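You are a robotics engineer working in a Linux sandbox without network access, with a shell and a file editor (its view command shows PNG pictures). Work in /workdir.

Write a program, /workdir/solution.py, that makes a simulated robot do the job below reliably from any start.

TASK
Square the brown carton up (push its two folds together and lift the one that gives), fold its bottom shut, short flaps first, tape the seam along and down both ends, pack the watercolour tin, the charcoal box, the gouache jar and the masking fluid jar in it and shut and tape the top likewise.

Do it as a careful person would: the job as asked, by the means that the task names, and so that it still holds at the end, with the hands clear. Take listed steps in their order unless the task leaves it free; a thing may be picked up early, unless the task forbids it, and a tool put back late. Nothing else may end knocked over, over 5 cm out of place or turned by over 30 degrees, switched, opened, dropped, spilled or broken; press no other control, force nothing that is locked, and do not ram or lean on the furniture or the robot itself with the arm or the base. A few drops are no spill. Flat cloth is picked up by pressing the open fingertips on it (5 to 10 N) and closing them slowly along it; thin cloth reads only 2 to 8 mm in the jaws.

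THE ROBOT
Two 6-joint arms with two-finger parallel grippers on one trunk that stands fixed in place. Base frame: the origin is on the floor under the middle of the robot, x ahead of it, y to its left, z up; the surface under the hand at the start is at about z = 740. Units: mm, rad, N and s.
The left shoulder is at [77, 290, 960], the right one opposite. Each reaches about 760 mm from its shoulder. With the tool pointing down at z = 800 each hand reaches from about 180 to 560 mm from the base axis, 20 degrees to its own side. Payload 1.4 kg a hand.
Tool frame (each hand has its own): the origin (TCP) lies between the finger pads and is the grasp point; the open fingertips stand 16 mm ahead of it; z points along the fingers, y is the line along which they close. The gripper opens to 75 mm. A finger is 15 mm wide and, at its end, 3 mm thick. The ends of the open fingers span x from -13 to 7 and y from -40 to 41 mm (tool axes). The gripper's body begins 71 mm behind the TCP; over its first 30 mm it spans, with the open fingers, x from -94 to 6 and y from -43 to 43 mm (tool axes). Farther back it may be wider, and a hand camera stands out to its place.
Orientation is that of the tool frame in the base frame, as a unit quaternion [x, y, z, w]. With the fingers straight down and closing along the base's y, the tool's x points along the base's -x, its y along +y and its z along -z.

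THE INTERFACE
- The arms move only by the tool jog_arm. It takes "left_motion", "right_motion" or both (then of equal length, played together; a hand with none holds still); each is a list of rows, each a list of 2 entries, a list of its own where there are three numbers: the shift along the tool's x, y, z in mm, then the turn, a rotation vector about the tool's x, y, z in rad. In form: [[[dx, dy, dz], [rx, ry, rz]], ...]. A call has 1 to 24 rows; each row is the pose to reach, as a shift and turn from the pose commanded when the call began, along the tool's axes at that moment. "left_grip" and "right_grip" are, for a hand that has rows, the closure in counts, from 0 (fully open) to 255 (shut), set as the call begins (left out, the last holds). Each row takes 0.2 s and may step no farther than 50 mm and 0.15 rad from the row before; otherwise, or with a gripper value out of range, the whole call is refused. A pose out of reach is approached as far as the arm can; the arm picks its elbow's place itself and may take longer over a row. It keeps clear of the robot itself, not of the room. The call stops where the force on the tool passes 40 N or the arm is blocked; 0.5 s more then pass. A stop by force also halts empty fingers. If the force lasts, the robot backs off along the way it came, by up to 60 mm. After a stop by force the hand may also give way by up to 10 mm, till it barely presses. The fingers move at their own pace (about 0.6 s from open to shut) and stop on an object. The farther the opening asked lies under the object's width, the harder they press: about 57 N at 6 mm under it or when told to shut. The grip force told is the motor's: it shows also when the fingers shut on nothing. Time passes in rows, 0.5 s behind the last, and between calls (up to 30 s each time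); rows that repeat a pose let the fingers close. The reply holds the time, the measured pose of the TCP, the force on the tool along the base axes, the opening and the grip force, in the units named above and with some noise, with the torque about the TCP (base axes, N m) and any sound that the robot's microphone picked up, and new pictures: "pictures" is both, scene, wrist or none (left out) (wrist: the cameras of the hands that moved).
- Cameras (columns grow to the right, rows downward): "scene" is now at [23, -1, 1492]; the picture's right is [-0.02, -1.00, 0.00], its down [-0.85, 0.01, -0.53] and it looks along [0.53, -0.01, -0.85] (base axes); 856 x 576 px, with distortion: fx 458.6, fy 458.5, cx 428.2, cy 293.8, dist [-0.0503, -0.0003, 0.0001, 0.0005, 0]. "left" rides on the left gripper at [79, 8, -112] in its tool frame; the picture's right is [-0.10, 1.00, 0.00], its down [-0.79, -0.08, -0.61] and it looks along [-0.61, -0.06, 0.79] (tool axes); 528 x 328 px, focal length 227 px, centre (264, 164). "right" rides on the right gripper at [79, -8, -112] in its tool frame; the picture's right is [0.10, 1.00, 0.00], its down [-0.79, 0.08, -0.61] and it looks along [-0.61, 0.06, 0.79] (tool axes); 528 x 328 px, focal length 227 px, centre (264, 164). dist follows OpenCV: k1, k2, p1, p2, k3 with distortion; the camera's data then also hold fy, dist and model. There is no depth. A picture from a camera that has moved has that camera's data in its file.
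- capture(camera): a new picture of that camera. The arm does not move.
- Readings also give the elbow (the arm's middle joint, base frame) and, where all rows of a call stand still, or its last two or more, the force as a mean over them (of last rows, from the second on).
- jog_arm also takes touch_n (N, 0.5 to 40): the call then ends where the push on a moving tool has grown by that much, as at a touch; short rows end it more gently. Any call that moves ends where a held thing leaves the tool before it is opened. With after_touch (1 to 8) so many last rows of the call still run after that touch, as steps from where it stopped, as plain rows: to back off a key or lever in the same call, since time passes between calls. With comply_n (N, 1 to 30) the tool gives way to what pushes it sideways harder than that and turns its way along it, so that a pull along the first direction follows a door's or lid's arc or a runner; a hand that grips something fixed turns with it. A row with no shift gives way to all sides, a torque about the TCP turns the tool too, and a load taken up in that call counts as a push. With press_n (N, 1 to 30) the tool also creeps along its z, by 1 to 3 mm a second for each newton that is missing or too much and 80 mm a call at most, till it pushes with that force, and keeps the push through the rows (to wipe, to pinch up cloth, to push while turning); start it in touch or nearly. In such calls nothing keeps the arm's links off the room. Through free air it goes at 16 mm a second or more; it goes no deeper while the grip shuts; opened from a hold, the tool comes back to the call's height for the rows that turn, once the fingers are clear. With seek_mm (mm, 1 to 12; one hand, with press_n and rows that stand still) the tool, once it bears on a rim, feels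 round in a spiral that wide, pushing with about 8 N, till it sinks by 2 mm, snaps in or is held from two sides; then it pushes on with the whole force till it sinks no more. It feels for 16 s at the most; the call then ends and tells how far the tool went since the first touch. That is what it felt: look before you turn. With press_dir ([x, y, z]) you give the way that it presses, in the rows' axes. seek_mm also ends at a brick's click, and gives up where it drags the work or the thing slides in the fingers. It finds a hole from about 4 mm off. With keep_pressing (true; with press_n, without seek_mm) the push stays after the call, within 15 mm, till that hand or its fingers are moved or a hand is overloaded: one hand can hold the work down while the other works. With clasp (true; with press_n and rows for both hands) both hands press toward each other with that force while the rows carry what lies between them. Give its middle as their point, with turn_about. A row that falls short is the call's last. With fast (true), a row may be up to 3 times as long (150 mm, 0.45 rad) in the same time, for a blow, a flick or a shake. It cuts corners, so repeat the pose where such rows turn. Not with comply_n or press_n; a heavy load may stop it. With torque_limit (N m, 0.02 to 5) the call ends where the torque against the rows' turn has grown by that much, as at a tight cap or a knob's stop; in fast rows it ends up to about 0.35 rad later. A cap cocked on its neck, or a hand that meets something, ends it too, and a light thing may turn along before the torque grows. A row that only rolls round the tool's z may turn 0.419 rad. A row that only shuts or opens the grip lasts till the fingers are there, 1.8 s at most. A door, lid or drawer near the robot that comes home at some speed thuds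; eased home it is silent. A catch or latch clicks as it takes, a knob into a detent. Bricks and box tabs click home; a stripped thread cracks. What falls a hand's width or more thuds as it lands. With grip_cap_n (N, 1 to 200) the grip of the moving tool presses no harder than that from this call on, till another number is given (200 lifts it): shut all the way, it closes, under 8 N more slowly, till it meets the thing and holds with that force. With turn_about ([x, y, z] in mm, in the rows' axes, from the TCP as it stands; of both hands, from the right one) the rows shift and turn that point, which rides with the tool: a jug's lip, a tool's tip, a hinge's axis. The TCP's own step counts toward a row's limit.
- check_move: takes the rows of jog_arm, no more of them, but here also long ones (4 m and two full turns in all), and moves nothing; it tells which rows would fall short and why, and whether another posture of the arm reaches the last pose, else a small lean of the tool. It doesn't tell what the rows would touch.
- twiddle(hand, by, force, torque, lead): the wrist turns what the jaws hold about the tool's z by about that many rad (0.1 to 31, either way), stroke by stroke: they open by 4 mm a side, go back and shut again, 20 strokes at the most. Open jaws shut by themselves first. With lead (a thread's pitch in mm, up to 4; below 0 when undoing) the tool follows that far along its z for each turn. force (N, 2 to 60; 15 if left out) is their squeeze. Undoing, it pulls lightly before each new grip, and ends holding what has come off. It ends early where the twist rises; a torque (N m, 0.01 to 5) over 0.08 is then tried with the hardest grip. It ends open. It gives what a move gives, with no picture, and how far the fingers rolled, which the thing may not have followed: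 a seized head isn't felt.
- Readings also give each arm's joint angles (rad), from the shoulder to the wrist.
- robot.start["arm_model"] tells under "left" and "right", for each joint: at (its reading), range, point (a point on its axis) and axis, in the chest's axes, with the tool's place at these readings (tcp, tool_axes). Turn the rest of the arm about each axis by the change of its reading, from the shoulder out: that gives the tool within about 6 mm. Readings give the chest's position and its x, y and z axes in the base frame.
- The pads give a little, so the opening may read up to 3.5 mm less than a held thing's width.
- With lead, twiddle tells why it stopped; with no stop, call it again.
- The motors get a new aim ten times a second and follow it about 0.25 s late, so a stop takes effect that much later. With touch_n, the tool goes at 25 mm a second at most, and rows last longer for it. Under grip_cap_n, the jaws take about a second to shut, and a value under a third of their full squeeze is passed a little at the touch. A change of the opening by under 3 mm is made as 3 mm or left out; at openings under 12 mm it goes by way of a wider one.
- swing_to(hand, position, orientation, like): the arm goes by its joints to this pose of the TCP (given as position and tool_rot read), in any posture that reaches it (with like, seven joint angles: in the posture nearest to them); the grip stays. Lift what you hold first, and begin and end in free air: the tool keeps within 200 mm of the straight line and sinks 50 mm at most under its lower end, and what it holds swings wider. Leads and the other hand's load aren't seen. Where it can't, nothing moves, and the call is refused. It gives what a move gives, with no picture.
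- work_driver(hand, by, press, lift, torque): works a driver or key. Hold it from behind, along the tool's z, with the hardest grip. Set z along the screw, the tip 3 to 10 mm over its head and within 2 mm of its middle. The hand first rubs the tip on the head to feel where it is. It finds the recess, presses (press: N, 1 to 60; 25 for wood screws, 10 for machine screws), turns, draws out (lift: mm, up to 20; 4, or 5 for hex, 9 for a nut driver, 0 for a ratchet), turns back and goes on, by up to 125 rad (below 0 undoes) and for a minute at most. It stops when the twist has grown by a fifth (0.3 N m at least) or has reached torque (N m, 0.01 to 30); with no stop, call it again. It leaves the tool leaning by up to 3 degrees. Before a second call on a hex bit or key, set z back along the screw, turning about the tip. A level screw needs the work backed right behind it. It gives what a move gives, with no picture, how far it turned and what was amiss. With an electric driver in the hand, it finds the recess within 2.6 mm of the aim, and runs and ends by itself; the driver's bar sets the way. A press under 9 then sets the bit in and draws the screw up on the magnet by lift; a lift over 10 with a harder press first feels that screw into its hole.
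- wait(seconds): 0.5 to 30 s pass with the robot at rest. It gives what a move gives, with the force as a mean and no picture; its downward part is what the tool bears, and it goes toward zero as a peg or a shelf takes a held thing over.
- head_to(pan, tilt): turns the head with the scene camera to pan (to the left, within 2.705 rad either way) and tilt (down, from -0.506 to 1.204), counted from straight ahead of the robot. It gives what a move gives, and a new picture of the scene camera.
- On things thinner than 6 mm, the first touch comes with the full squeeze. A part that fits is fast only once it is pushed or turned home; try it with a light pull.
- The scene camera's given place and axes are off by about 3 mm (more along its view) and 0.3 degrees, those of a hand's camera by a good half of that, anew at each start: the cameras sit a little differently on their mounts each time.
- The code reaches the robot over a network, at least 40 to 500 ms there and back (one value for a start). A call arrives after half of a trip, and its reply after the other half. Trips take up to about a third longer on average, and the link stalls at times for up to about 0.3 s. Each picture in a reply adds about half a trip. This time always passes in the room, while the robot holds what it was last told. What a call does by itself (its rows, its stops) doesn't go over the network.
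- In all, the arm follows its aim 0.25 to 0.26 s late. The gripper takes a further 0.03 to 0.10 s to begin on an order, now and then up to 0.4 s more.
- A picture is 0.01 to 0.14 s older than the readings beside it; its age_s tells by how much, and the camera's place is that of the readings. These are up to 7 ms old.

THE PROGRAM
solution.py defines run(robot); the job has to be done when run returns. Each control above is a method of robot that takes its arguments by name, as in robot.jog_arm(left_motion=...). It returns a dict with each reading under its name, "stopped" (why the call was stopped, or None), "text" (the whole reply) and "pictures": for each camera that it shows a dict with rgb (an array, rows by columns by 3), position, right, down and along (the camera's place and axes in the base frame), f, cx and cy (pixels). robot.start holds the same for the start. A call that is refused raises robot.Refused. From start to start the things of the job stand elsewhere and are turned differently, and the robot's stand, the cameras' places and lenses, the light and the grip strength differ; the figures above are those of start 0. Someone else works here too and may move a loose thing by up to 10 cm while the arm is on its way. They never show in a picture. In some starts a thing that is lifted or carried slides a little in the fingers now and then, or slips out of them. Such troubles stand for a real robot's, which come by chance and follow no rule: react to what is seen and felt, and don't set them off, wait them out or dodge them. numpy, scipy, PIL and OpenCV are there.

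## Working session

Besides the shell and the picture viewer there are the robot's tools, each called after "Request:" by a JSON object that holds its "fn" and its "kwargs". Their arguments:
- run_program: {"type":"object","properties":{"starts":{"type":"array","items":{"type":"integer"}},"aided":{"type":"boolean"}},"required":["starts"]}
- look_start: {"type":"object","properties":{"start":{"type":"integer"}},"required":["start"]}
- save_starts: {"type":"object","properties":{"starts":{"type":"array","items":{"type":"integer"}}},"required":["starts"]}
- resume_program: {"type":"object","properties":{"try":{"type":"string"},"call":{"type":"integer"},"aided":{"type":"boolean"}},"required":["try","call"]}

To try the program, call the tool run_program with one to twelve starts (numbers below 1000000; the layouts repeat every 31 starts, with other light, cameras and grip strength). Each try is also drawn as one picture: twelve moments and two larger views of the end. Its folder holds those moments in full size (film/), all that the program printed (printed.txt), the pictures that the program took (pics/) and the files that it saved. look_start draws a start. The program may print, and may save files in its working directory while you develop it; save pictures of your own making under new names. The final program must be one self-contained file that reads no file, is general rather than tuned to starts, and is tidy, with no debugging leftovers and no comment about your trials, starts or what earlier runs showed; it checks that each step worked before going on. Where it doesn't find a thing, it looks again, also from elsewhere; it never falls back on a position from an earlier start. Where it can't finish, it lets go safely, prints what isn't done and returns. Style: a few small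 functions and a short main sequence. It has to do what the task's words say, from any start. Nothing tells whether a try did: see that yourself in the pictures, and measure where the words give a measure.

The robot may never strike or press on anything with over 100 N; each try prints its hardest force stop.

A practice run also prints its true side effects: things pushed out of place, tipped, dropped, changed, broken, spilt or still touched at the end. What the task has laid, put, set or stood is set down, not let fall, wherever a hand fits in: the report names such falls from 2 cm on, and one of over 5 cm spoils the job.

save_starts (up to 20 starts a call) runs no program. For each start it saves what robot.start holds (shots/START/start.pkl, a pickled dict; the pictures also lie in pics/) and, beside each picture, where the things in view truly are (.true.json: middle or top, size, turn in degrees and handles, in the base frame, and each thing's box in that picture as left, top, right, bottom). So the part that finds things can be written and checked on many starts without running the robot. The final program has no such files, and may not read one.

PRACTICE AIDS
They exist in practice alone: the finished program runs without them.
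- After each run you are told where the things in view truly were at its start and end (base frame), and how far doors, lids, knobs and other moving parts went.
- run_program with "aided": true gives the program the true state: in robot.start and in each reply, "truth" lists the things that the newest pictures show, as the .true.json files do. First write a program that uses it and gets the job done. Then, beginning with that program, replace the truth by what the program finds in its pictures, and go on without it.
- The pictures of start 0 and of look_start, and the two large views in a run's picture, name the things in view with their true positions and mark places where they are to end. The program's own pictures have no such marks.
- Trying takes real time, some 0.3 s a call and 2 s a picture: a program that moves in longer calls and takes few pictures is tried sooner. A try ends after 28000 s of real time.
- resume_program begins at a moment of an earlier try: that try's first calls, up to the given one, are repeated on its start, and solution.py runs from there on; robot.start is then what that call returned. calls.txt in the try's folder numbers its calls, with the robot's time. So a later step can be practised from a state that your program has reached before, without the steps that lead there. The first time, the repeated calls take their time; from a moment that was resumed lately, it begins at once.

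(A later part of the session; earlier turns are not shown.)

Request:
{"fn": "run_program", "kwargs": {"starts": [1,3,8,11,12,19,22,27,14,25], "aided": true}}

```text
start 1: the program ran to its end; ended at 809 s after 441 calls; force stops 0; side effects: kit carton back is still touched; kit carton left bottom is still touched; kit carton back bottom is still touched; kit gun is still touched; picture: runs/076_start1/film.png
truly, at the start (base frame, mm): brown carton middle [402.0, -53.0, 742.0], turned -97.0 degrees; watercolour tin middle [436.0, 133.0, 751.0], turned 90.0 degrees; brown carton inside top [358.0, -48.0, 813.0], turned -97.0 degrees; charcoal box middle [624.0, 222.0, 753.0], turned 26.0 degrees; gouache jar middle [421.0, 218.0, 761.0], turned 131.0 degrees; masking fluid jar middle [577.0, 105.0, 761.0], turned -72.0 degrees; brown carton back bottom flap middle [300.0, -182.0, 751.0], turned to 0.0 degrees (shut 90.0, open 0.0); brown carton front bottom flap middle [317.0, -43.0, 742.0], turned to 0.0 degrees (shut 90.0, open 0.0); brown carton left bottom flap middle [324.0, -14.0, 748.0], turned to 0.0 degrees (shut 90.0, open 0.0); brown carton back wall middle [386.0, -192.0, 751.0], turned to 178.0 degrees (shut 90.0, open 0.0); brown carton left wall middle [406.0, -23.0, 748.0], turned to 2.0 degrees (shut 90.0, open 0.0); brown carton left top flap middle [488.0, -33.0, 748.0], turned to 0.0 degrees (shut 90.0, open 0.0); brown carton back top flap middle [472.0, -202.0, 751.0], turned to 0.0 degrees (shut 90.0, open 0.0); brown carton front top flap middle [488.0, -63.0, 742.0], turned to 0.0 degrees (shut 90.0, open 0.0)
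truly, at the end (base frame, mm): brown carton middle [358.0, -157.0, 862.0], turned -31.0 degrees; brown carton inside top [394.0, -95.0, 906.0], turned -31.0 degrees; brown carton left bottom flap middle [339.0, -64.0, 904.0], turned to 96.3 degrees (shut 90.0, open 0.0); red tape gun middle [562.0, -194.0, 1029.0], turned 152.0 degrees; brown carton back bottom flap middle [424.0, -58.0, 937.0], turned to 45.5 degrees (shut 90.0, open 0.0); brown carton front bottom flap middle [363.0, -147.0, 946.0], turned to 17.6 degrees (shut 90.0, open 0.0); brown carton right bottom flap middle [455.0, -129.0, 908.0], turned to 89.8 degrees (shut 90.0, open 0.0); brown carton right wall middle [485.0, -149.0, 862.0], turned to 87.2 degrees (shut 90.0, open 0.0); brown carton right top flap middle [485.0, -149.0, 779.0], turned to -0.0 degrees (shut 90.0, open 0.0); carton leaflet middle [750.0, -93.0, 873.0], turned -99.0 degrees
truly, parts that move: brown carton back bottom flap turns from 90 (shut) to 0 (open) degrees: 0 at the start, 0 to 85.9 on the way, 45.5 at the end; brown carton front bottom flap turns from 90 (shut) to 0 (open) degrees: 0 at the start, 0 to 43.5 on the way, 17.6 at the end; brown carton left bottom flap turns from 90 (shut) to 0 (open) degrees: 0 at the start, 0 to 164.1 on the way, 96.3 at the end; brown carton back wall turns from 90 (shut) to 0 (open) degrees: 178 at the start, 45 to 178 on the way, 90.9 at the end; brown carton left wall turns from 90 (shut) to 0 (open) degrees: 2 at the start, 2 to 135 on the way, 87.2 at the end; brown carton left top flap turns from 90 (shut) to 0 (open) degrees: 0 at the start, 0 to 1.4 on the way, 1 at the end; brown carton back top flap turns from 90 (shut) to 0 (open) degrees: 0 at the start, -3.4 to 7.5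 on the way, -3 at the end; brown carton front top flap turns from 90 (shut) to 0 (open) degrees: 0 at the start, -6.2 to 2.4 on the way, 1.6 at the end
ERR Trouble('no tape comes off the roll') ['experiment:1955', 'job:1950', 'attempt:1758', 'tape_seam:1626', 'lay_tape:1577'] cpu 35

start 3: the program ran to its end; ended at 1128 s after 663 calls; force stops 0; side effects: kit charcoal broken; picture: runs/076_start3/film.png
truly, at the start (base frame, mm): brown carton middle [334.0, -238.0, 742.0], turned -86.0 degrees; watercolour tin middle [335.0, -62.0, 751.0], turned -63.0 degrees; brown carton inside top [290.0, -241.0, 813.0], turned -86.0 degrees; charcoal box middle [326.0, 83.0, 753.0], turned 130.0 degrees; gouache jar middle [553.0, 99.0, 761.0], turned 163.0 degrees; masking fluid jar middle [517.0, -80.0, 761.0], turned -9.0 degrees; brown carton left bottom flap middle [250.0, -214.0, 748.0], turned to 0.0 degrees (shut 90.0, open 0.0); brown carton front bottom flap middle [248.0, -244.0, 742.0], turned to 0.0 degrees (shut 90.0, open 0.0); brown carton left wall middle [332.0, -208.0, 748.0], turned to 2.0 degrees (shut 90.0, open 0.0); brown carton back bottom flap middle [258.0, -384.0, 751.0], turned to 0.0 degrees (shut 90.0, open 0.0); brown carton back wall middle [344.0, -378.0, 751.0], turned to 178.0 degrees (shut 90.0, open 0.0); brown carton left top flap middle [414.0, -203.0, 748.0], turned to 0.0 degrees (shut 90.0, open 0.0); brown carton front top flap middle [420.0, -233.0, 742.0], turned to 0.0 degrees (shut 90.0, open 0.0); brown carton back top flap middle [430.0, -372.0, 751.0], turned to 0.0 degrees (shut 90.0, open 0.0); carton leaflet middle [686.0, -213.0, 873.0], turned -96.0 degrees
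truly, at the end (base frame, mm): red tape gun middle [448.0, -620.0, 769.0], turned 10.0 degrees; frame side middle [372.0, -854.0, 827.0], turned -90.0 degrees; frame side middle [372.0, -921.0, 827.0], turned 90.0 degrees; wooden holder middle [372.0, -888.0, 753.0], turned -90.0 degrees
truly, parts that move: brown carton left bottom flap turns from 90 (shut) to 0 (open) degrees: 0 at the start, 0 to 164.6 on the way, 89.7 at the end; brown carton front bottom flap turns from 90 (shut) to 0 (open) degrees: 0 at the start, 0 to 90.4 on the way, 90.1 at the end; brown carton left wall turns from 90 (shut) to 0 (open) degrees: 2 at the start, 2 to 135 on the way, 87.2 at the end; brown carton back bottom flap turns from 90 (shut) to 0 (open) degrees: 0 at the start, 0 to 90.4 on the way, 90 at the end; brown carton back wall turns from 90 (shut) to 0 (open) degrees: 178 at the start, 45 to 178 on the way, 92.8 at the end; brown carton left top flap turns from 90 (shut) to 0 (open) degrees: 0 at the start, -115.6 to 161.8 on the way, 90 at the end; brown carton front top flap turns from 90 (shut) to 0 (open) degrees: 0 at the start, -1.2 to 90.3 on the way, 90.3 at the end; brown carton back top flap turns from 90 (shut) to 0 (open) degrees: 0 at the start, -1.4 to 90.4 on the way, 90.1 at the end
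DONE cpu 57

start 8: the program ran to its end; ended at 990 s after 494 calls; force stops 0; side effects: kit charcoal is still touched; watercolour tin was let fall 5 cm into its place; picture: runs/076_start8/film.png
truly, at the start (base frame, mm): watercolour tin middle [426.0, -52.0, 751.0], turned -84.0 degrees; brown carton inside top [552.0, -171.0, 813.0], turned -152.0 degrees; charcoal box middle [491.0, 69.0, 753.0], turned -146.0 degrees; gouache jar middle [673.0, -51.0, 761.0], turned -110.0 degrees; masking fluid jar middle [639.0, 26.0, 761.0], turned 14.0 degrees; brown carton back bottom flap middle [409.0, -200.0, 751.0], turned to 0.0 degrees (shut 90.0, open 0.0); brown carton back wall middle [450.0, -276.0, 751.0], turned to 178.0 degrees (shut 90.0, open 0.0); brown carton back top flap middle [490.0, -352.0, 751.0], turned to 0.0 degrees (shut 90.0, open 0.0); brown carton front bottom flap middle [533.0, -134.0, 742.0], turned to 0.0 degrees (shut 90.0, open 0.0); brown carton left bottom flap middle [561.0, -123.0, 748.0], turned to 0.0 degrees (shut 90.0, open 0.0); brown carton left wall middle [600.0, -196.0, 748.0], turned to 2.0 degrees (shut 90.0, open 0.0); brown carton left top flap middle [639.0, -269.0, 748.0], turned to 0.0 degrees (shut 90.0, open 0.0)
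truly, at the end (base frame, mm): watercolour tin middle [596.0, 38.0, 765.0], turned -157.0 degrees; charcoal box middle [505.0, 134.0, 753.0], turned -96.0 degrees; masking fluid jar middle [643.0, 13.0, 761.0], turned -4.0 degrees; brown carton back wall middle [425.0, -115.0, 793.0], turned to 92.7 degrees (shut 90.0, open 0.0); brown carton left wall middle [546.0, -155.0, 792.0], turned to 87.3 degrees (shut 90.0, open 0.0); brown carton back bottom flap middle [435.0, -149.0, 742.0], turned to 89.9 degrees (shut 90.0, open 0.0); brown carton left top flap middle [574.0, -146.0, 858.0], turned to -57.9 degrees (shut 90.0, open 0.0); red tape gun middle [448.0, -513.0, 769.0], turned 49.0 degrees; frame side middle [472.0, -854.0, 827.0], turned -90.0 degrees
truly, parts that move: brown carton back bottom flap turns from 90 (shut) to 0 (open) degrees: 0 at the start, 0 to 90.4 on the way, 89.9 at the end; brown carton back wall turns from 90 (shut) to 0 (open) degrees: 178 at the start, 45 to 178 on the way, 92.7 at the end; brown carton back top flap turns from 90 (shut) to 0 (open) degrees: 0 at the start, -0.7 to 1.8 on the way, -0.4 at the end; brown carton front bottom flap turns from 90 (shut) to 0 (open) degrees: 0 at the start, 0 to 90.4 on the way, 90.1 at the end; brown carton left bottom flap turns from 90 (shut) to 0 (open) degrees: 0 at the start, 0 to 163.8 on the way, 89.8 at the end; brown carton left wall turns from 90 (shut) to 0 (open) degrees: 2 at the start, 2 to 135 on the way, 87.3 at the end; brown carton left top flap turns from 90 (shut) to 0 (open) degrees: 0 at the start, -112.6 to 1.9 on the way, -57.9 at the end; brown carton right bottom flap turns from 90 (shut) to 0 (open) degrees: -0 at the start, -0.3 to 163 on the way, 89.8 at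 the end
ERR Trouble("the watercolour tin isn't in the fingers") ['experiment:1955', 'job:1950', 'attempt:1758', 'pack:1695', 'approach:869', 'choose:1679', 'move_thing:1116', 'pick:1070', 'check_hold:1057'] cpu 50

start 11: the program ran to its end; ended at 854 s after 505 calls; force stops 0; side effects: none; picture: runs/076_start11/film.png
truly, at the start (base frame, mm): brown carton middle [475.0, -89.0, 742.0], turned -92.0 degrees; watercolour tin middle [730.0, 126.0, 751.0], turned 151.0 degrees; brown carton inside top [430.0, -87.0, 813.0], turned -92.0 degrees; charcoal box middle [436.0, 66.0, 753.0], turned -84.0 degrees; gouache jar middle [687.0, -66.0, 761.0], turned 105.0 degrees; masking fluid jar middle [565.0, 178.0, 761.0], turned -84.0 degrees; brown carton back bottom flap middle [384.0, -226.0, 751.0], turned to 0.0 degrees (shut 90.0, open 0.0); brown carton back wall middle [470.0, -229.0, 751.0], turned to 178.0 degrees (shut 90.0, open 0.0); brown carton front bottom flap middle [389.0, -86.0, 742.0], turned to 0.0 degrees (shut 90.0, open 0.0); brown carton left bottom flap middle [393.0, -56.0, 748.0], turned to 0.0 degrees (shut 90.0, open 0.0); brown carton left wall middle [476.0, -59.0, 748.0], turned to 2.0 degrees (shut 90.0, open 0.0); brown carton back top flap middle [556.0, -231.0, 751.0], turned to 0.0 degrees (shut 90.0, open 0.0); brown carton front top flap middle [561.0, -92.0, 742.0], turned to 0.0 degrees (shut 90.0, open 0.0); brown carton left top flap middle [558.0, -61.0, 748.0], turned to 0.0 degrees (shut 90.0, open 0.0); red tape gun middle [553.0, -535.0, 769.0], turned 26.0 degrees
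truly, at the end (base frame, mm): watercolour tin middle [730.0, 125.0, 751.0], turned 151.0 degrees; gouache jar middle [675.0, 211.0, 761.0], turned 103.0 degrees; frame side middle [472.0, -754.0, 827.0], turned -90.0 degrees; frame side middle [472.0, -821.0, 827.0], turned 90.0 degrees; wooden holder middle [472.0, -788.0, 753.0], turned -90.0 degrees; red tape gun middle [554.0, -534.0, 769.0], turned 25.0 degrees
truly, parts that move: brown carton back bottom flap turns from 90 (shut) to 0 (open) degrees: 0 at the start, -1.5 to 90.4 on the way, 90 at the end; brown carton back wall turns from 90 (shut) to 0 (open) degrees: 178 at the start, 45 to 178 on the way, 92.7 at the end; brown carton front bottom flap turns from 90 (shut) to 0 (open) degrees: 0 at the start, -1.5 to 90.4 on the way, 90.1 at the end; brown carton left bottom flap turns from 90 (shut) to 0 (open) degrees: 0 at the start, 0 to 163.8 on the way, 89.8 at the end; brown carton left wall turns from 90 (shut) to 0 (open) degrees: 2 at the start, 2 to 135 on the way, 87.3 at the end; brown carton back top flap turns from 90 (shut) to 0 (open) degrees: 0 at the start, -0.4 to 4.8 on the way, -0.4 at the end; brown carton front top flap turns from 90 (shut) to 0 (open) degrees: 0 at the start, -6.2 to 1.3 on the way, -1.2 at the end; brown carton left top flap turns from 90 (shut) to 0 (open) degrees: 0 at the start, -114.6 to 1.1 on the way, -57.9 at the end
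ERR Trouble('no hand can move the watercolour tin') ['experiment:1955', 'job:1950', 'attempt:1758', 'pack:1695', 'approach:869', 'choose:1679', 'move_thing:1114', 'approach:869', 'choose:1110'] cpu 53

start 12: the program ran to its end; ended at 402 s after 258 calls; force stops 0; side effects: kit carton is still touched; kit carton back bottom is still touched; kit carton front bottom is still touched; picture: runs/076_start12/film.png
truly, at the start (base frame, mm): brown carton middle [411.0, -171.0, 742.0], turned -92.0 degrees; watercolour tin middle [381.0, 26.0, 751.0], turned -131.0 degrees; brown carton inside top [367.0, -170.0, 813.0], turned -92.0 degrees; charcoal box middle [267.0, 147.0, 753.0], turned 56.0 degrees; gouache jar middle [531.0, 53.0, 761.0], turned -160.0 degrees; masking fluid jar middle [541.0, 134.0, 761.0], turned -109.0 degrees; brown carton left bottom flap middle [330.0, -138.0, 748.0], turned to 0.0 degrees (shut 90.0, open 0.0); brown carton front bottom flap middle [325.0, -168.0, 742.0], turned to 0.0 degrees (shut 90.0, open 0.0); brown carton left wall middle [412.0, -141.0, 748.0], turned to 2.0 degrees (shut 90.0, open 0.0); brown carton back bottom flap middle [321.0, -308.0, 751.0], turned to 0.0 degrees (shut 90.0, open 0.0); brown carton back wall middle [407.0, -311.0, 751.0], turned to 178.0 degrees (shut 90.0, open 0.0); brown carton left top flap middle [494.0, -143.0, 748.0], turned to 0.0 degrees (shut 90.0, open 0.0); brown carton front top flap middle [498.0, -173.0, 742.0], turned to 0.0 degrees (shut 90.0, open 0.0); brown carton back top flap middle [493.0, -313.0, 751.0], turned to 0.0 degrees (shut 90.0, open 0.0)
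truly, at the end (base frame, mm): brown carton middle [384.0, -134.0, 861.0], turned -97.0 degrees; brown carton front bottom flap middle [409.0, -137.0, 938.0], turned to 43.7 degrees (shut 90.0, open 0.0); brown carton back bottom flap middle [493.0, -150.0, 923.0], turned to 72.2 degrees (shut 90.0, open 0.0); brown carton right bottom flap middle [448.0, -210.0, 909.0], turned to 88.8 degrees (shut 90.0, open 0.0); brown carton left bottom flap middle [463.0, -78.0, 908.0], turned to 89.2 degrees (shut 90.0, open 0.0); brown carton back wall middle [526.0, -154.0, 861.0], turned to 91.2 degrees (shut 90.0, open 0.0); brown carton right wall middle [443.0, -245.0, 861.0], turned to 88.8 degrees (shut 90.0, open 0.0); brown carton left wall middle [467.0, -43.0, 861.0], turned to 88.8 degrees (shut 90.0, open 0.0); carton leaflet middle [754.0, -155.0, 873.0], turned -87.0 degrees; red tape gun middle [433.0, -561.0, 769.0], turned 19.0 degrees
truly, parts that move: brown carton left bottom flap turns from 90 (shut) to 0 (open) degrees: 0 at the start, 0 to 163.5 on the way, 89.2 at the end; brown carton front bottom flap turns from 90 (shut) to 0 (open) degrees: 0 at the start, 0 to 50.2 on the way, 43.7 at the end; brown carton left wall turns from 90 (shut) to 0 (open) degrees: 2 at the start, 2 to 135 on the way, 88.8 at the end; brown carton back bottom flap turns from 90 (shut) to 0 (open) degrees: 0 at the start, 0 to 75.6 on the way, 72.2 at the end; brown carton back wall turns from 90 (shut) to 0 (open) degrees: 178 at the start, 45 to 178 on the way, 91.2 at the end; brown carton left top flap turns from 90 (shut) to 0 (open) degrees: 0 at the start, 0 to 0.9 on the way, 0.8 at the end; brown carton front top flap turns from 90 (shut) to 0 (open) degrees: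 0 at the start, -5.6 to 1.3 on the way, -4.8 at the end; brown carton back top flap turns from 90 (shut) to 0 (open) degrees: 0 at the start, -0.2 to 2 on the way, 1.7 at the end
ERR Trouble('the long flaps jam') ['experiment:1955', 'job:1950', 'attempt:1758', 'fold_long_flaps:1489'] cpu 24

start 19: the program ran to its end; ended at 1204 s after 698 calls; force stops 0; side effects: none; picture: runs/076_start19/film.png
truly, at the start (base frame, mm): watercolour tin middle [357.0, 89.0, 751.0], turned 148.0 degrees; brown carton inside top [434.0, -102.0, 813.0], turned -86.0 degrees; charcoal box middle [297.0, 224.0, 753.0], turned -111.0 degrees; gouache jar middle [463.0, 161.0, 761.0], turned -18.0 degrees; masking fluid jar middle [540.0, 230.0, 761.0], turned 96.0 degrees; brown carton front bottom flap middle [392.0, -105.0, 742.0], turned to 0.0 degrees (shut 90.0, open 0.0); brown carton left bottom flap middle [394.0, -75.0, 748.0], turned to 0.0 degrees (shut 90.0, open 0.0); brown carton back bottom flap middle [403.0, -244.0, 751.0], turned to 0.0 degrees (shut 90.0, open 0.0); brown carton left wall middle [476.0, -68.0, 748.0], turned to 2.0 degrees (shut 90.0, open 0.0); brown carton back wall middle [489.0, -238.0, 751.0], turned to 178.0 degrees (shut 90.0, open 0.0); brown carton left top flap middle [558.0, -62.0, 748.0], turned to 0.0 degrees (shut 90.0, open 0.0); brown carton front top flap middle [564.0, -92.0, 742.0], turned to 0.0 degrees (shut 90.0, open 0.0); brown carton back top flap middle [575.0, -231.0, 751.0], turned to 0.0 degrees (shut 90.0, open 0.0); red tape gun middle [408.0, -454.0, 769.0], turned 0.0 degrees; carton leaflet middle [738.0, -195.0, 873.0], turned -80.0 degrees
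truly, at the end (base frame, mm): frame side middle [322.0, -704.0, 827.0], turned -90.0 degrees; frame side middle [322.0, -771.0, 827.0], turned 90.0 degrees; wooden holder middle [322.0, -737.0, 753.0], turned -90.0 degrees; red tape gun middle [410.0, -455.0, 769.0], turned -1.0 degrees; glazing sheet middle [475.0, -730.0, 808.0], turned -90.0 degrees; small picture middle [535.0, -730.0, 808.0], turned -90.0 degrees; slotted stand middle [507.0, -730.0, 754.0], turned -90.0 degrees
truly, parts that move: brown carton front bottom flap turns from 90 (shut) to 0 (open) degrees: 0 at the start, -0.3 to 90.4 on the way, 90 at the end; brown carton left bottom flap turns from 90 (shut) to 0 (open) degrees: 0 at the start, 0 to 164.4 on the way, 89.7 at the end; brown carton back bottom flap turns from 90 (shut) to 0 (open) degrees: 0 at the start, -0.2 to 90.4 on the way, 90 at the end; brown carton left wall turns from 90 (shut) to 0 (open) degrees: 2 at the start, 2 to 135 on the way, 87.2 at the end; brown carton back wall turns from 90 (shut) to 0 (open) degrees: 178 at the start, 45 to 178 on the way, 92.8 at the end; brown carton left top flap turns from 90 (shut) to 0 (open) degrees: 0 at the start, -115.9 to 161.9 on the way, 90.3 at the end; brown carton front top flap turns from 90 (shut) to 0 (open) degrees: 0 at the start, -1.5 to 90.3 on the way, 90.3 at the end; brown carton back top flap turns from 90 (shut) to 0 (open) degrees: 0 at the start, -1.1 to 90.4 on the way, 90.1 at the end
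DONE cpu 66

start 22: the program ran to its end; ended at 1321 s after 757 calls; force stops 0; side effects: none; picture: runs/076_start22/film.png
truly, at the start (base frame, mm): watercolour tin middle [430.0, -40.0, 751.0], turned 110.0 degrees; brown carton inside top [472.0, -252.0, 813.0], turned -99.0 degrees; charcoal box middle [424.0, 65.0, 753.0], turned 76.0 degrees; gouache jar middle [679.0, -34.0, 761.0], turned 64.0 degrees; masking fluid jar middle [593.0, -72.0, 761.0], turned 43.0 degrees; brown carton front bottom flap middle [431.0, -246.0, 742.0], turned to 0.0 degrees (shut 90.0, open 0.0); brown carton back bottom flap middle [410.0, -384.0, 751.0], turned to 0.0 degrees (shut 90.0, open 0.0); brown carton left bottom flap middle [439.0, -217.0, 748.0], turned to 0.0 degrees (shut 90.0, open 0.0); brown carton left wall middle [520.0, -229.0, 748.0], turned to 2.0 degrees (shut 90.0, open 0.0); brown carton back wall middle [495.0, -397.0, 751.0], turned to 178.0 degrees (shut 90.0, open 0.0); brown carton left top flap middle [602.0, -241.0, 748.0], turned to 0.0 degrees (shut 90.0, open 0.0); brown carton front top flap middle [601.0, -272.0, 742.0], turned to 0.0 degrees (shut 90.0, open 0.0); brown carton back top flap middle [581.0, -410.0, 751.0], turned to 0.0 degrees (shut 90.0, open 0.0)
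truly, at the end (base frame, mm): frame side middle [472.0, -854.0, 827.0], turned -90.0 degrees; red tape gun middle [561.0, -601.0, 769.0], turned 31.0 degrees
truly, parts that move: brown carton front bottom flap turns from 90 (shut) to 0 (open) degrees: 0 at the start, 0 to 90.4 on the way, 90 at the end; brown carton back bottom flap turns from 90 (shut) to 0 (open) degrees: 0 at the start, 0 to 90.3 on the way, 90 at the end; brown carton left bottom flap turns from 90 (shut) to 0 (open) degrees: 0 at the start, 0 to 164.3 on the way, 89.7 at the end; brown carton left wall turns from 90 (shut) to 0 (open) degrees: 2 at the start, 2 to 135 on the way, 87.2 at the end; brown carton back wall turns from 90 (shut) to 0 (open) degrees: 178 at the start, 45 to 178 on the way, 92.8 at the end; brown carton left top flap turns from 90 (shut) to 0 (open) degrees: 0 at the start, -113.4 to 161.4 on the way, 90.4 at the end; brown carton front top flap turns from 90 (shut) to 0 (open) degrees: 0 at the start, -3.8 to 90.4 on the way, 90.3 at the end; brown carton back top flap turns from 90 (shut) to 0 (open) degrees: 0 at the start, -0.8 to 90.4 on the way, 90.1 at the end
DONE cpu 68

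start 27: the program ran to its end; ended at 205 s after 111 calls; force stops 0; side effects: none; picture: runs/076_start27/film.png
truly, at the start (base frame, mm): watercolour tin middle [401.0, 261.0, 751.0], turned 52.0 degrees; brown carton inside top [467.0, -21.0, 813.0], turned -99.0 degrees; charcoal box middle [662.0, 229.0, 753.0], turned -99.0 degrees; gouache jar middle [543.0, 241.0, 761.0], turned -160.0 degrees; masking fluid jar middle [499.0, 330.0, 761.0], turned 160.0 degrees; brown carton back bottom flap middle [405.0, -153.0, 751.0], turned to 0.0 degrees (shut 90.0, open 0.0); brown carton front bottom flap middle [426.0, -14.0, 742.0], turned to 0.0 degrees (shut 90.0, open 0.0); brown carton left bottom flap middle [434.0, 15.0, 748.0], turned to 0.0 degrees (shut 90.0, open 0.0); brown carton back wall middle [490.0, -166.0, 751.0], turned to 178.0 degrees (shut 90.0, open 0.0); brown carton left wall middle [516.0, 2.0, 748.0], turned to 2.0 degrees (shut 90.0, open 0.0); brown carton back top flap middle [576.0, -179.0, 751.0], turned to 0.0 degrees (shut 90.0, open 0.0); brown carton left top flap middle [597.0, -10.0, 748.0], turned to 0.0 degrees (shut 90.0, open 0.0); brown carton front top flap middle [597.0, -40.0, 742.0], turned to 0.0 degrees (shut 90.0, open 0.0)
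truly, at the end (base frame, mm): brown carton middle [511.0, -27.0, 742.0], turned -99.0 degrees; brown carton inside top [467.0, -21.0, 813.0], turned -99.0 degrees; charcoal box middle [662.0, 229.0, 753.0], turned -99.0 degrees; brown carton left bottom flap middle [434.0, 15.0, 748.0], turned to 0.0 degrees (shut 90.0, open 0.0); brown carton back bottom flap middle [405.0, -153.0, 751.0], turned to 0.0 degrees (shut 90.0, open 0.0); brown carton front bottom flap middle [426.0, -14.0, 742.0], turned to 0.0 degrees (shut 90.0, open 0.0); brown carton right bottom flap middle [404.0, -183.0, 744.0], turned to -0.0 degrees (shut 90.0, open 0.0); brown carton left wall middle [516.0, 2.0, 748.0], turned to 2.0 degrees (shut 90.0, open 0.0); brown carton back wall middle [490.0, -166.0, 751.0], turned to 178.0 degrees (shut 90.0, open 0.0); brown carton left top flap middle [597.0, -10.0, 748.0], turned to 0.0 degrees (shut 90.0, open 0.0); brown carton front top flap middle [597.0, -40.0, 742.0], turned to 0.0 degrees (shut 90.0, open 0.0); brown carton back top flap middle [576.0, -179.0, 751.0], turned to 0.0 degrees (shut 90.0, open 0.0); red tape gun middle [516.0, -416.0, 769.0], turned 10.0 degrees; carton leaflet middle [816.0, -100.0, 873.0], turned -90.0 degrees
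truly, parts that move: brown carton back bottom flap turns from 90 (shut) to 0 (open) degrees: 0 at the start, 0 to 0 on the way, 0 at the end; brown carton front bottom flap turns from 90 (shut) to 0 (open) degrees: 0 at the start, 0 to 0 on the way, 0 at the end; brown carton left bottom flap turns from 90 (shut) to 0 (open) degrees: 0 at the start, 0 to 0 on the way, 0 at the end; brown carton back wall turns from 90 (shut) to 0 (open) degrees: 178 at the start, 178 to 178 on the way, 178 at the end; brown carton left wall turns from 90 (shut) to 0 (open) degrees: 2 at the start, 2 to 2 on the way, 2 at the end; brown carton back top flap turns from 90 (shut) to 0 (open) degrees: 0 at the start, 0 to 0 on the way, 0 at the end; brown carton left top flap turns from 90 (shut) to 0 (open) degrees: 0 at the start, 0 to 0 on the way, 0 at the end; brown carton front top flap turns from 90 (shut) to 0 (open) degrees: 0 at the start, 0 to 0 on the way, 0 at the end
ERR Trouble("the views of the hands and the head don't agree") ['experiment:1955', 'job:1950', 'attempt:1758', 'get_ready:1766', 'calibrate:965'] cpu 23

start 14: the program ran to its end; ended at 420 s after 216 calls; force stops 0; side effects: none; picture: runs/076_start14/film.png
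truly, at the start (base frame, mm): watercolour tin middle [433.0, 68.0, 751.0], turned -154.0 degrees; brown carton inside top [401.0, -167.0, 813.0], turned -100.0 degrees; charcoal box middle [562.0, -16.0, 753.0], turned 86.0 degrees; gouache jar middle [547.0, 183.0, 761.0], turned -3.0 degrees; masking fluid jar middle [469.0, 185.0, 761.0], turned 176.0 degrees; brown carton left bottom flap middle [369.0, -131.0, 748.0], turned to 0.0 degrees (shut 90.0, open 0.0); brown carton front bottom flap middle [360.0, -160.0, 742.0], turned to 0.0 degrees (shut 90.0, open 0.0); brown carton left wall middle [450.0, -144.0, 748.0], turned to 2.0 degrees (shut 90.0, open 0.0); brown carton back bottom flap middle [337.0, -298.0, 751.0], turned to 0.0 degrees (shut 90.0, open 0.0); brown carton back wall middle [422.0, -312.0, 751.0], turned to 178.0 degrees (shut 90.0, open 0.0); brown carton left top flap middle [531.0, -158.0, 748.0], turned to 0.0 degrees (shut 90.0, open 0.0); brown carton front top flap middle [530.0, -188.0, 742.0], turned to 0.0 degrees (shut 90.0, open 0.0); brown carton back top flap middle [507.0, -326.0, 751.0], turned to 0.0 degrees (shut 90.0, open 0.0)
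truly, at the end (base frame, mm): brown carton middle [354.0, -128.0, 861.0], turned -31.0 degrees; watercolour tin middle [345.0, 190.0, 751.0], turned -177.0 degrees; brown carton inside top [391.0, -66.0, 906.0], turned -31.0 degrees; frame side middle [422.0, -754.0, 827.0], turned -90.0 degrees; wooden holder middle [422.0, -788.0, 753.0], turned -90.0 degrees
truly, parts that move: brown carton left bottom flap turns from 90 (shut) to 0 (open) degrees: 0 at the start, 0 to 15 on the way, 2.4 at the end; brown carton front bottom flap turns from 90 (shut) to 0 (open) degrees: 0 at the start, -5.9 to 0.1 on the way, -0.2 at the end; brown carton left wall turns from 90 (shut) to 0 (open) degrees: 2 at the start, 2 to 135 on the way, 40.5 at the end; brown carton back bottom flap turns from 90 (shut) to 0 (open) degrees: 0 at the start, -10.1 to 0 on the way, -1.7 at the end; brown carton back wall turns from 90 (shut) to 0 (open) degrees: 178 at the start, 45 to 178 on the way, 139.5 at the end; brown carton left top flap turns from 90 (shut) to 0 (open) degrees: 0 at the start, 0 to 0.8 on the way, 0.7 at the end; brown carton front top flap turns from 90 (shut) to 0 (open) degrees: 0 at the start, -2 to 0.2 on the way, -0.7 at the end; brown carton back top flap turns from 90 (shut) to 0 (open) degrees: 0 at the start, -2 to 0.4 on the way, 0.4 at the end
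ERR Trouble("the carton can't be found") ['experiment:1955', 'job:1950', 'attempt:1758', 'fold_short_flaps:1451', 'flaps_at:1425', 'judge:845', 'find:861'] cpu 33

start 25: the program ran to its end; ended at 495 s after 257 calls; force stops 0; side effects: kit carton is still touched; kit carton back bottom is still touched; kit carton front bottom is still touched; picture: runs/076_start25/film.png
truly, at the start (base frame, mm): brown carton middle [396.0, -163.0, 742.0], turned -75.0 degrees; watercolour tin middle [325.0, 141.0, 751.0], turned -78.0 degrees; brown carton inside top [353.0, -174.0, 813.0], turned -75.0 degrees; charcoal box middle [499.0, 56.0, 753.0], turned 106.0 degrees; gouache jar middle [550.0, 205.0, 761.0], turned -135.0 degrees; masking fluid jar middle [625.0, 161.0, 761.0], turned 7.0 degrees; brown carton left bottom flap middle [309.0, -155.0, 748.0], turned to 0.0 degrees (shut 90.0, open 0.0); brown carton front bottom flap middle [313.0, -185.0, 742.0], turned to 0.0 degrees (shut 90.0, open 0.0); brown carton left wall middle [388.0, -134.0, 748.0], turned to 2.0 degrees (shut 90.0, open 0.0); brown carton back bottom flap middle [349.0, -320.0, 751.0], turned to 0.0 degrees (shut 90.0, open 0.0); brown carton left top flap middle [468.0, -113.0, 748.0], turned to 0.0 degrees (shut 90.0, open 0.0); brown carton back wall middle [432.0, -298.0, 751.0], turned to 178.0 degrees (shut 90.0, open 0.0); brown carton front top flap middle [479.0, -141.0, 742.0], turned to 0.0 degrees (shut 90.0, open 0.0); brown carton back top flap middle [515.0, -276.0, 751.0], turned to 0.0 degrees (shut 90.0, open 0.0); carton leaflet middle [696.0, -210.0, 873.0], turned -94.0 degrees
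truly, at the end (base frame, mm): brown carton middle [374.0, -137.0, 861.0], turned -96.0 degrees; brown carton front bottom flap middle [400.0, -140.0, 937.0], turned to 45.8 degrees (shut 90.0, open 0.0); brown carton back bottom flap middle [482.0, -153.0, 921.0], turned to 73.8 degrees (shut 90.0, open 0.0); brown carton right bottom flap middle [439.0, -213.0, 906.0], turned to 92.4 degrees (shut 90.0, open 0.0); brown carton left bottom flap middle [452.0, -81.0, 907.0], turned to 91.5 degrees (shut 90.0, open 0.0); brown carton back wall middle [516.0, -157.0, 861.0], turned to 91.5 degrees (shut 90.0, open 0.0); brown carton right wall middle [434.0, -248.0, 861.0], turned to 88.5 degrees (shut 90.0, open 0.0); brown carton left wall middle [457.0, -46.0, 861.0], turned to 88.5 degrees (shut 90.0, open 0.0); carton leaflet middle [696.0, -210.0, 873.0], turned -94.0 degrees; red tape gun middle [550.0, -549.0, 769.0], turned 15.0 degrees
truly, parts that move: brown carton left bottom flap turns from 90 (shut) to 0 (open) degrees: 0 at the start, 0 to 162.6 on the way, 91.5 at the end; brown carton front bottom flap turns from 90 (shut) to 0 (open) degrees: 0 at the start, 0 to 53.3 on the way, 45.8 at the end; brown carton left wall turns from 90 (shut) to 0 (open) degrees: 2 at the start, 2 to 135 on the way, 88.5 at the end; brown carton back bottom flap turns from 90 (shut) to 0 (open) degrees: 0 at the start, 0 to 80.3 on the way, 73.8 at the end; brown carton left top flap turns from 90 (shut) to 0 (open) degrees: 0 at the start, 0 to 1.4 on the way, 1.1 at the end; brown carton back wall turns from 90 (shut) to 0 (open) degrees: 178 at the start, 45 to 178 on the way, 91.5 at the end; brown carton front top flap turns from 90 (shut) to 0 (open) degrees: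 0 at the start, -8.2 to 0.6 on the way, -6.2 at the end; brown carton back top flap turns from 90 (shut) to 0 (open) degrees: 0 at the start, -0.2 to 10.7 on the way, 1.2 at the end
ERR Trouble('the long flaps jam') ['experiment:1955', 'job:1950', 'attempt:1758', 'fold_long_flaps:1489'] cpu 26
```

```bash
cd /workdir; for s in 1 3 8 11 12 14 19 22 25 27; do echo "== $s"; grep -E "^STEP|Trouble|MOVED" runs/076_start$s/log.txt | awk '/^STEP/{s=$0;next}{print "   " s " :: " $0}' | cut -c1-190; done
```

```text
== 1
   STEP 4 fold_long_flaps :: Trouble: the long flaps jam.
   STEP 5 tape_seam :: Trouble: no tape comes off the roll.
   STEP 5 tape_seam :: Trouble: no tape comes off the roll.
   STEP 5 tape_seam :: Trouble: no tape comes off the roll.
   STEP 5 tape_seam :: Trouble: no tape comes off the roll.
   STEP 5 tape_seam :: ERR Trouble('no tape comes off the roll') ['experiment:1955', 'job:1950', 'attempt:1758', 'tape_seam:1626', 'lay_tape:1577']
== 3
== 8
   STEP 11 pack watercolour tin :: Trouble: a move ended early: stopped in row 5 (left hand): the held thing left the tool; the commanded pose is now the measured one.
   STEP 11 pack watercolour tin ::   MOVED ('watercolour tin', (np.float64(99.92603725661714), np.float64(0.18425032963324964)))
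   STEP 11 pack watercolour tin :: Trouble: the watercolour tin isn't in the fingers.
   STEP 11 pack watercolour tin :: Trouble: the watercolour tin isn't in the fingers.
   STEP 11 pack watercolour tin :: Trouble: the watercolour tin isn't in the fingers.
   STEP 11 pack watercolour tin :: ERR Trouble("the watercolour tin isn't in the fingers") ['experiment:1955', 'job:1950', 'attempt:1758', 'pack:1695', 'approach:869', 'choose:1679', 'move_t
== 11
   STEP 4 fold_long_flaps :: Trouble: the long flaps jam.
   STEP 4 fold_long_flaps :: Trouble: the long flaps jam.
   STEP 11 pack watercolour tin :: Trouble: no hand can move the watercolour tin.
   STEP 11 pack watercolour tin :: Trouble: no hand can move the watercolour tin.
   STEP 11 pack watercolour tin :: Trouble: no hand can move the watercolour tin.
   STEP 11 pack watercolour tin :: Trouble: no hand can move the watercolour tin.
   STEP 11 pack watercolour tin :: ERR Trouble('no hand can move the watercolour tin') ['experiment:1955', 'job:1950', 'attempt:1758', 'pack:1695', 'approach:869', 'choose:1679', 'move_thing
== 12
   STEP 4 fold_long_flaps :: Trouble: the long flaps jam.
   STEP 4 fold_long_flaps :: Trouble: the long flaps jam.
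   STEP 4 fold_long_flaps :: Trouble: the long flaps jam.
   STEP 4 fold_long_flaps :: Trouble: the long flaps jam.
   STEP 4 fold_long_flaps :: ERR Trouble('the long flaps jam') ['experiment:1955', 'job:1950', 'attempt:1758', 'fold_long_flaps:1489']
== 14
   STEP 3 fold_short_flaps :: Trouble: the short flaps don't go down.
   STEP 3 fold_short_flaps :: Trouble: the carton can't be found.
   STEP 3 fold_short_flaps :: Trouble: the carton can't be found.
   STEP 3 fold_short_flaps :: Trouble: the carton can't be found.
   STEP 3 fold_short_flaps :: ERR Trouble("the carton can't be found") ['experiment:1955', 'job:1950', 'attempt:1758', 'fold_short_flaps:1451', 'flaps_at:1425', 'judge:845', 'find:861']
== 19
   STEP 1 square_up ::   MOVED ('masking fluid jar', (np.float64(12.171184086041904), np.float64(0.0)))
   STEP 1 square_up ::   MOVED ('masking fluid jar', (np.float64(12.408764781316592), np.float64(0.0)))
== 22
   STEP 11 pack watercolour tin :: Trouble: the watercolour tin isn't seen in its place in the carton.
   STEP 12 pack charcoal box ::   MOVED ('charcoal box', (np.float64(89.83293189531857), np.float64(0.033161735595744465)))
== 25
   STEP 1 square_up :: Trouble: the fingers don't get round the charcoal box.
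   STEP 4 fold_long_flaps :: Trouble: the long flaps jam.
   STEP 4 fold_long_flaps :: Trouble: the long flaps jam.
   STEP 4 fold_long_flaps :: Trouble: the long flaps jam.
   STEP 4 fold_long_flaps :: Trouble: the long flaps jam.
   STEP 4 fold_long_flaps :: ERR Trouble('the long flaps jam') ['experiment:1955', 'job:1950', 'attempt:1758', 'fold_long_flaps:1489']
== 27
   STEP 0 get_ready :: Trouble: the views of the hands and the head don't agree.
   STEP 0 get_ready :: Trouble: the views of the hands and the head don't agree.
   STEP 0 get_ready :: Trouble: the views of the hands and the head don't agree.
   STEP 0 get_ready :: Trouble: the views of the hands and the head don't agree.
   STEP 0 get_ready :: ERR Trouble("the views of the hands and the head don't agree") ['experiment:1955', 'job:1950', 'attempt:1758', 'get_ready:1766', 'calibrate:965']
```

```bash
cd /workdir; for s in 12 25 1 19; do echo "== $s"; awk '/^STEP 4/{p=1} /^STEP 5|Trouble/{if(p)exit} p' runs/076_start$s/log.txt | grep -v judge | cut -c1-200 | head -20; done
```

```text
== 12
STEP 4 fold_long_flaps
  longs 0 #156 b_f:3 l_f:89 lw:87 r_f:87 [413.0, -121.0, 906.0] -89.0 tilt 90
  longs 0 #156 | l p 335,-123,977 off 0,0,0 deg 0,0,0 F -3,2,0 w 0 | r p 491,-127,981 off 1,-1,4 deg 0,0,0 F 4,0,2 w 0
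  longs 8 #157 b_f:12 f_f:8 l_f:89 lw:87 r_f:87 [417.0, -120.0, 906.0] -91.0 tilt 90
  longs 8 #157 | l p 345,-120,978 off 1,1,0 deg 0,0,1 F -6,2,0 w 0 | r p 480,-127,981 off -2,1,3 deg 0,0,0 F 6,0,2 w 0
  longs 18 #158 b_f:22 f_f:12 l_f:89 lw:87 r_f:87 [419.0, -121.0, 906.0] -91.0 tilt 90
  longs 18 #158 | l p 352,-118,976 off -1,0,0 deg 0,0,0 F -7,3,2 w 0 | r p 469,-129,976 off -3,1,1 deg 0,1,0 F 7,0,3 w 0
  longs 30 #159 b_f:33 f_f:20 l_f:89 lw:87 r_f:88 [423.0, -122.0, 906.0] -92.0 tilt 90
  longs 30 #159 | l p 362,-118,973 off 0,-2,4 deg -1,-1,0 F -8,2,3 w 0 | r p 460,-131,969 off -3,2,0 deg 0,1,0 F 8,1,4 w 0
  longs 42 #160 b_f:38 f_f:34 l_f:89 lw:87 r_f:88 [423.0, -122.0, 906.0] -92.0 tilt 90
  longs 42 #160 | l p 373,-118,966 off 3,-4,5 deg -1,-1,0 F -6,-1,6 w 0 | r p 456,-133,966 off 0,2,5 deg 0,-1,0 F 6,1,4 w 0
  longs 55 #161 b_f:55 f_f:46 l_f:89 lw:87 r_f:88 [423.0, -122.0, 906.0] -92.0 tilt 90
  longs 55 #161 | l p 375,-117,954 off 0,-5,3 deg -1,-1,0 F -5,-1,6 w 0 | r p 446,-134,955 off -5,4,3 deg 1,0,1 F 4,1,5 w 0
  longs 68 #162 b_f:71 f_f:50 l_f:89 lw:87 r_f:89 [426.0, -122.0, 906.0] -92.0 tilt 90
  longs 68 #162 | l p 371,-117,945 off -9,-7,2 deg -1,1,-2 F -6,0,7 w 0 | r p 441,-136,942 off -5,4,-1 deg 1,1,1 F 4,2,4 w 0
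  longs 80 #163 b_f:75 f_f:40 ftf:-5 l_f:89 lw:89 r_f:88 [440.0, -126.0, 906.0] -95.0 tilt 90
  longs 80 #163 | l p 363,-114,926 off -22,-7,-9 deg 0,4,-3 F -6,0,9 w 0 | r p 442,-142,940 off 2,0,5 deg 0,-1,0 F 4,0,6 w 0
  longs 92 #164 b_f:73 f_f:42 ftf:-5 l_f:89 lw:89 r_f:88 [440.0, -127.0, 906.0] -95.0 tilt 90
  longs 92 #164 | l p 363,-117,925 off -29,-12,-1 deg -1,4,-5 F -6,1,11 w 0 | r p 444,-143,940 off 10,1,14 deg 0,-4,0 F 3,1,10 w 0
== 25
STEP 4 fold_long_flaps
  longs 0 #154 b_f:3 f_f:3 l_f:91 lw:88 r_f:92 [410.0, -120.0, 906.0] -91.0 tilt 90
  longs 0 #154 | l p 339,-119,983 off 1,-3,6 deg -1,-1,-1 F -3,2,0 w 0 | r p 493,-124,979 off 1,0,2 deg 0,-1,0 F 3,0,1 w 0
  longs 8 #155 b_f:10 f_f:9 l_f:91 lw:87 r_f:92 [413.0, -117.0, 906.0] -92.0 tilt 90
  longs 8 #155 | l p 348,-116,982 off 3,-1,5 deg -1,0,0 F -4,2,0 w 0 | r p 483,-124,979 off -1,2,1 deg 0,0,0 F 6,-2,2 w 0
  longs 18 #156 b_f:21 f_f:14 l_f:91 lw:87 r_f:92 [413.0, -118.0, 906.0] -92.0 tilt 90
  longs 18 #156 | l p 355,-115,981 off 0,-2,6 deg -1,0,0 F -6,1,2 w 0 | r p 470,-124,975 off -4,4,-1 deg 0,1,1 F 7,0,2 w 0
  longs 30 #157 b_f:35 f_f:23 l_f:91 lw:87 r_f:92 [417.0, -119.0, 906.0] -93.0 tilt 90
  longs 30 #157 | l p 367,-115,978 off 3,-4,9 deg -1,-1,0 F -6,2,3 w 0 | r p 459,-126,967 off -6,4,-3 deg 0,1,1 F 5,1,4 w 0
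  longs 42 #158 b_f:37 f_f:40 l_f:91 lw:87 r_f:92 [417.0, -119.0, 906.0] -93.0 tilt 90
  longs 42 #158 | l p 375,-111,964 off 4,-2,3 deg -1,-1,0 F -4,-1,6 w 0 | r p 457,-126,965 off -1,6,4 deg 0,-1,1 F 5,1,6 w 0
  longs 55 #159 b_f:40 f_f:47 l_f:91 lw:87 r_f:92 [418.0, -119.0, 906.0] -93.0 tilt 90
  longs 55 #159 | l p 375,-108,954 off -3,-2,2 deg -1,0,-1 F -4,1,6 w 0 | r p 456,-128,963 off 3,6,11 deg 1,-3,1 F 4,2,6 w 0
  longs 68 #160 b_f:60 btf:4 f_f:53 l_f:91 lw:87 r_f:92 [419.0, -119.0, 906.0] -93.0 tilt 90
  longs 68 #160 | l p 370,-110,944 off -12,-6,1 deg -1,2,-2 F -4,0,11 w 0 | r p 448,-131,948 off 1,6,4 deg 0,-2,1 F 4,2,6 w 0
  longs 80 #161 b_f:80 btf:9 f_f:48 ftf:-6 l_f:91 lw:87 r_f:92 [426.0, -119.0, 906.0] -93.0 tilt 90
  longs 80 #161 | l p 364,-112,934 off -24,-10,-1 deg -1,4,-4 F -6,-1,10 w 0 | r p 443,-138,934 off 2,1,-1 deg 0,-1,0 F 4,1,7 w 0
  longs 92 #162 b_f:76 btf:10 f_f:48 ftf:-8 l_f:91 lw:87 r_f:92 [431.0, -120.0, 905.0] -93.0 tilt 90
  longs 92 #162 | l p 359,-112,923 off -35,-12,-2 deg -1,6,-6 F -7,0,12 w 0 | r p 448,-138,937 off 13,2,11 deg 0,-5,0 F 4,2,10 w 0
== 1
STEP 4 fold_long_flaps
  longs 0 #139 b_f:3 f_f:3 l_f:94 lw:87 r_f:93 [411.0, -77.0, 906.0] -90.0 tilt 90
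  longs 0 #139 | l p 339,-78,978 off -1,0,1 deg 0,0,0 F -3,2,0 w 0 | r p 495,-80,977 off 1,2,0 deg 0,0,0 F 4,-1,1 w 0
  longs 8 #140 b_f:11 f_f:8 l_f:93 lw:87 r_f:92 [414.0, -77.0, 906.0] -91.0 tilt 90
  longs 8 #140 | l p 348,-76,977 off 0,1,0 deg 0,0,0 F -6,1,0 w 0 | r p 484,-81,978 off -3,3,0 deg 0,0,0 F 6,0,1 w 0
  longs 18 #141 b_f:21 f_f:12 l_f:93 lw:87 r_f:92 [418.0, -78.0, 906.0] -93.0 tilt 90
  longs 18 #141 | l p 356,-75,977 off -1,-1,1 deg 0,0,0 F -8,1,1 w 0 | r p 474,-84,974 off -3,2,-1 deg 0,0,0 F 6,0,1 w 0
  longs 30 #142 b_f:34 f_f:19 l_f:93 lw:87 r_f:92 [422.0, -79.0, 906.0] -94.0 tilt 90
  longs 30 #142 | l p 366,-74,973 off -1,-2,4 deg -1,0,0 F -7,1,4 w 0 | r p 463,-85,965 off -4,3,-4 deg 0,1,1 F 6,1,4 w 0
  longs 42 #143 b_f:36 f_f:33 l_f:93 lw:87 r_f:92 [422.0, -79.0, 906.0] -94.0 tilt 90
  longs 42 #143 | l p 375,-75,967 off 1,-5,6 deg -1,-2,0 F -5,-1,7 w 0 | r p 462,-85,965 off 1,5,4 deg 1,-1,1 F 5,1,4 w 0
  longs 55 #144 b_f:40 f_f:43 l_f:93 lw:87 r_f:92 [423.0, -79.0, 906.0] -94.0 tilt 90
  longs 55 #144 | l p 372,-72,952 off -7,-4,0 deg -1,0,-1 F -6,0,8 w 0 | r p 459,-87,961 off 4,6,9 deg 1,-2,1 F 5,2,6 w 0
  longs 68 #145 b_f:63 btf:5 f_f:42 ftf:-3 l_f:93 lw:87 r_f:92 [426.0, -79.0, 906.0] -94.0 tilt 90
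  longs 68 #145 | l p 368,-72,943 off -16,-7,-1 deg -1,2,-2 F -6,0,9 w 0 | r p 451,-91,945 off 1,4,2 deg 0,-1,1 F 5,2,6 w 0
  longs 80 #146 b_f:76 btf:7 f_f:42 ftf:-5 l_f:92 lw:88 r_f:90 [430.0, -81.0, 906.0] -95.0 tilt 90
  longs 80 #146 | l p 370,-73,940 off -20,-10,5 deg -2,2,-3 F -7,0,12 w 0 | r p 449,-96,936 off 5,2,1 deg 0,-2,0 F 5,2,6 w 0
  longs 92 #147 b_f:85 btf:7 f_f:20 ftf:-6 l_f:92 lw:87 r_f:90 [440.0, -81.0, 906.0] -95.0 tilt 90
  longs 92 #147 | l p 367,-73,924 off -29,-12,-1 deg -1,4,-5 F -6,0,12 w 0 | r p 448,-102,929 off 10,-3,3 deg -1,-3,-1 F 4,2,7 w 0
== 19
STEP 4 fold_long_flaps
  longs 0 #178 b_f:4 f_f:3 l_f:91 lw:87 r_f:90 [410.0, -32.0, 906.0] -92.0 tilt 90
  longs 0 #178 | l p 333,-37,982 off -4,-4,4 deg -1,0,-1 F -4,1,0 w 0 | r p 493,-48,981 off 3,0,3 deg 0,-1,0 F 3,-1,2 w 0
  longs 8 #179 b_f:13 f_f:10 l_f:91 lw:87 r_f:90 [411.0, -32.0, 906.0] -92.0 tilt 90
  longs 8 #179 | l p 342,-35,981 off -3,-4,3 deg -1,0,0 F -7,2,0 w 0 | r p 483,-46,979 off 0,3,1 deg 1,0,0 F 6,-1,2 w 0
  longs 18 #180 b_f:30 f_f:15 l_f:91 lw:87 r_f:90 [419.0, -32.0, 906.0] -95.0 tilt 90
  longs 18 #180 | l p 354,-34,980 off 0,-4,4 deg -1,-1,0 F -7,2,0 w 0 | r p 468,-47,971 off -5,3,-4 deg 0,1,1 F 5,0,2 w 0
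  longs 30 #181 b_f:37 f_f:26 l_f:91 lw:87 r_f:90 [421.0, -33.0, 906.0] -95.0 tilt 90
  longs 30 #181 | l p 366,-34,976 off 2,-6,7 deg -1,-1,0 F -8,1,3 w 0 | r p 462,-49,967 off -1,3,-2 deg 1,0,1 F 7,1,2 w 0
  longs 42 #182 b_f:39 f_f:39 l_f:91 lw:87 r_f:90 [420.0, -33.0, 906.0] -95.0 tilt 90
  longs 42 #182 | l p 374,-35,969 off 3,-8,8 deg -1,-2,0 F -6,-1,4 w 0 | r p 458,-49,964 off 1,5,4 deg 1,-1,1 F 7,1,4 w 0
  longs 55 #183 b_f:46 f_f:56 l_f:91 lw:87 r_f:90 [420.0, -33.0, 906.0] -95.0 tilt 90
  longs 55 #183 | l p 377,-27,952 off 0,-3,0 deg 0,0,0 F -3,-1,6 w 0 | r p 453,-49,959 off 2,6,7 deg 1,-2,1 F 6,1,5 w 0
  longs 68 #184 b_f:74 f_f:69 l_f:91 lw:87 r_f:90 [420.0, -33.0, 906.0] -95.0 tilt 90
  longs 68 #184 | l p 381,-25,943 off -1,-3,0 deg 0,0,-1 F -2,-1,6 w 0 | r p 440,-55,940 off -5,3,-3 deg 0,0,0 F 4,2,6 w 0
  longs 80 #185 b_f:90 f_f:80 l_f:91 lw:87 r_f:90 [422.0, -33.0, 906.0] -95.0 tilt 90
  longs 80 #185 | l p 386,-23,936 off -1,-2,0 deg 0,0,0 F -1,0,7 w 0 | r p 428,-60,927 off -12,-1,-8 deg -1,3,0 F 2,0,6 w 0
  longs 92 #186 b_f:90 f_f:90 l_f:91 lw:87 r_f:90 [422.0, -33.0, 906.0] -95.0 tilt 90
  longs 92 #186 | l p 393,-22,928 off -1,-3,3 deg -1,0,-1 F -1,1,9 w 0 | r p 431,-61,927 off -2,0,1 deg 0,0,0 F 1,0,6 w 0
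  carton [418.6 -39.7  -5.6  87.4  92.   92.   50.   50.    1. ]
```

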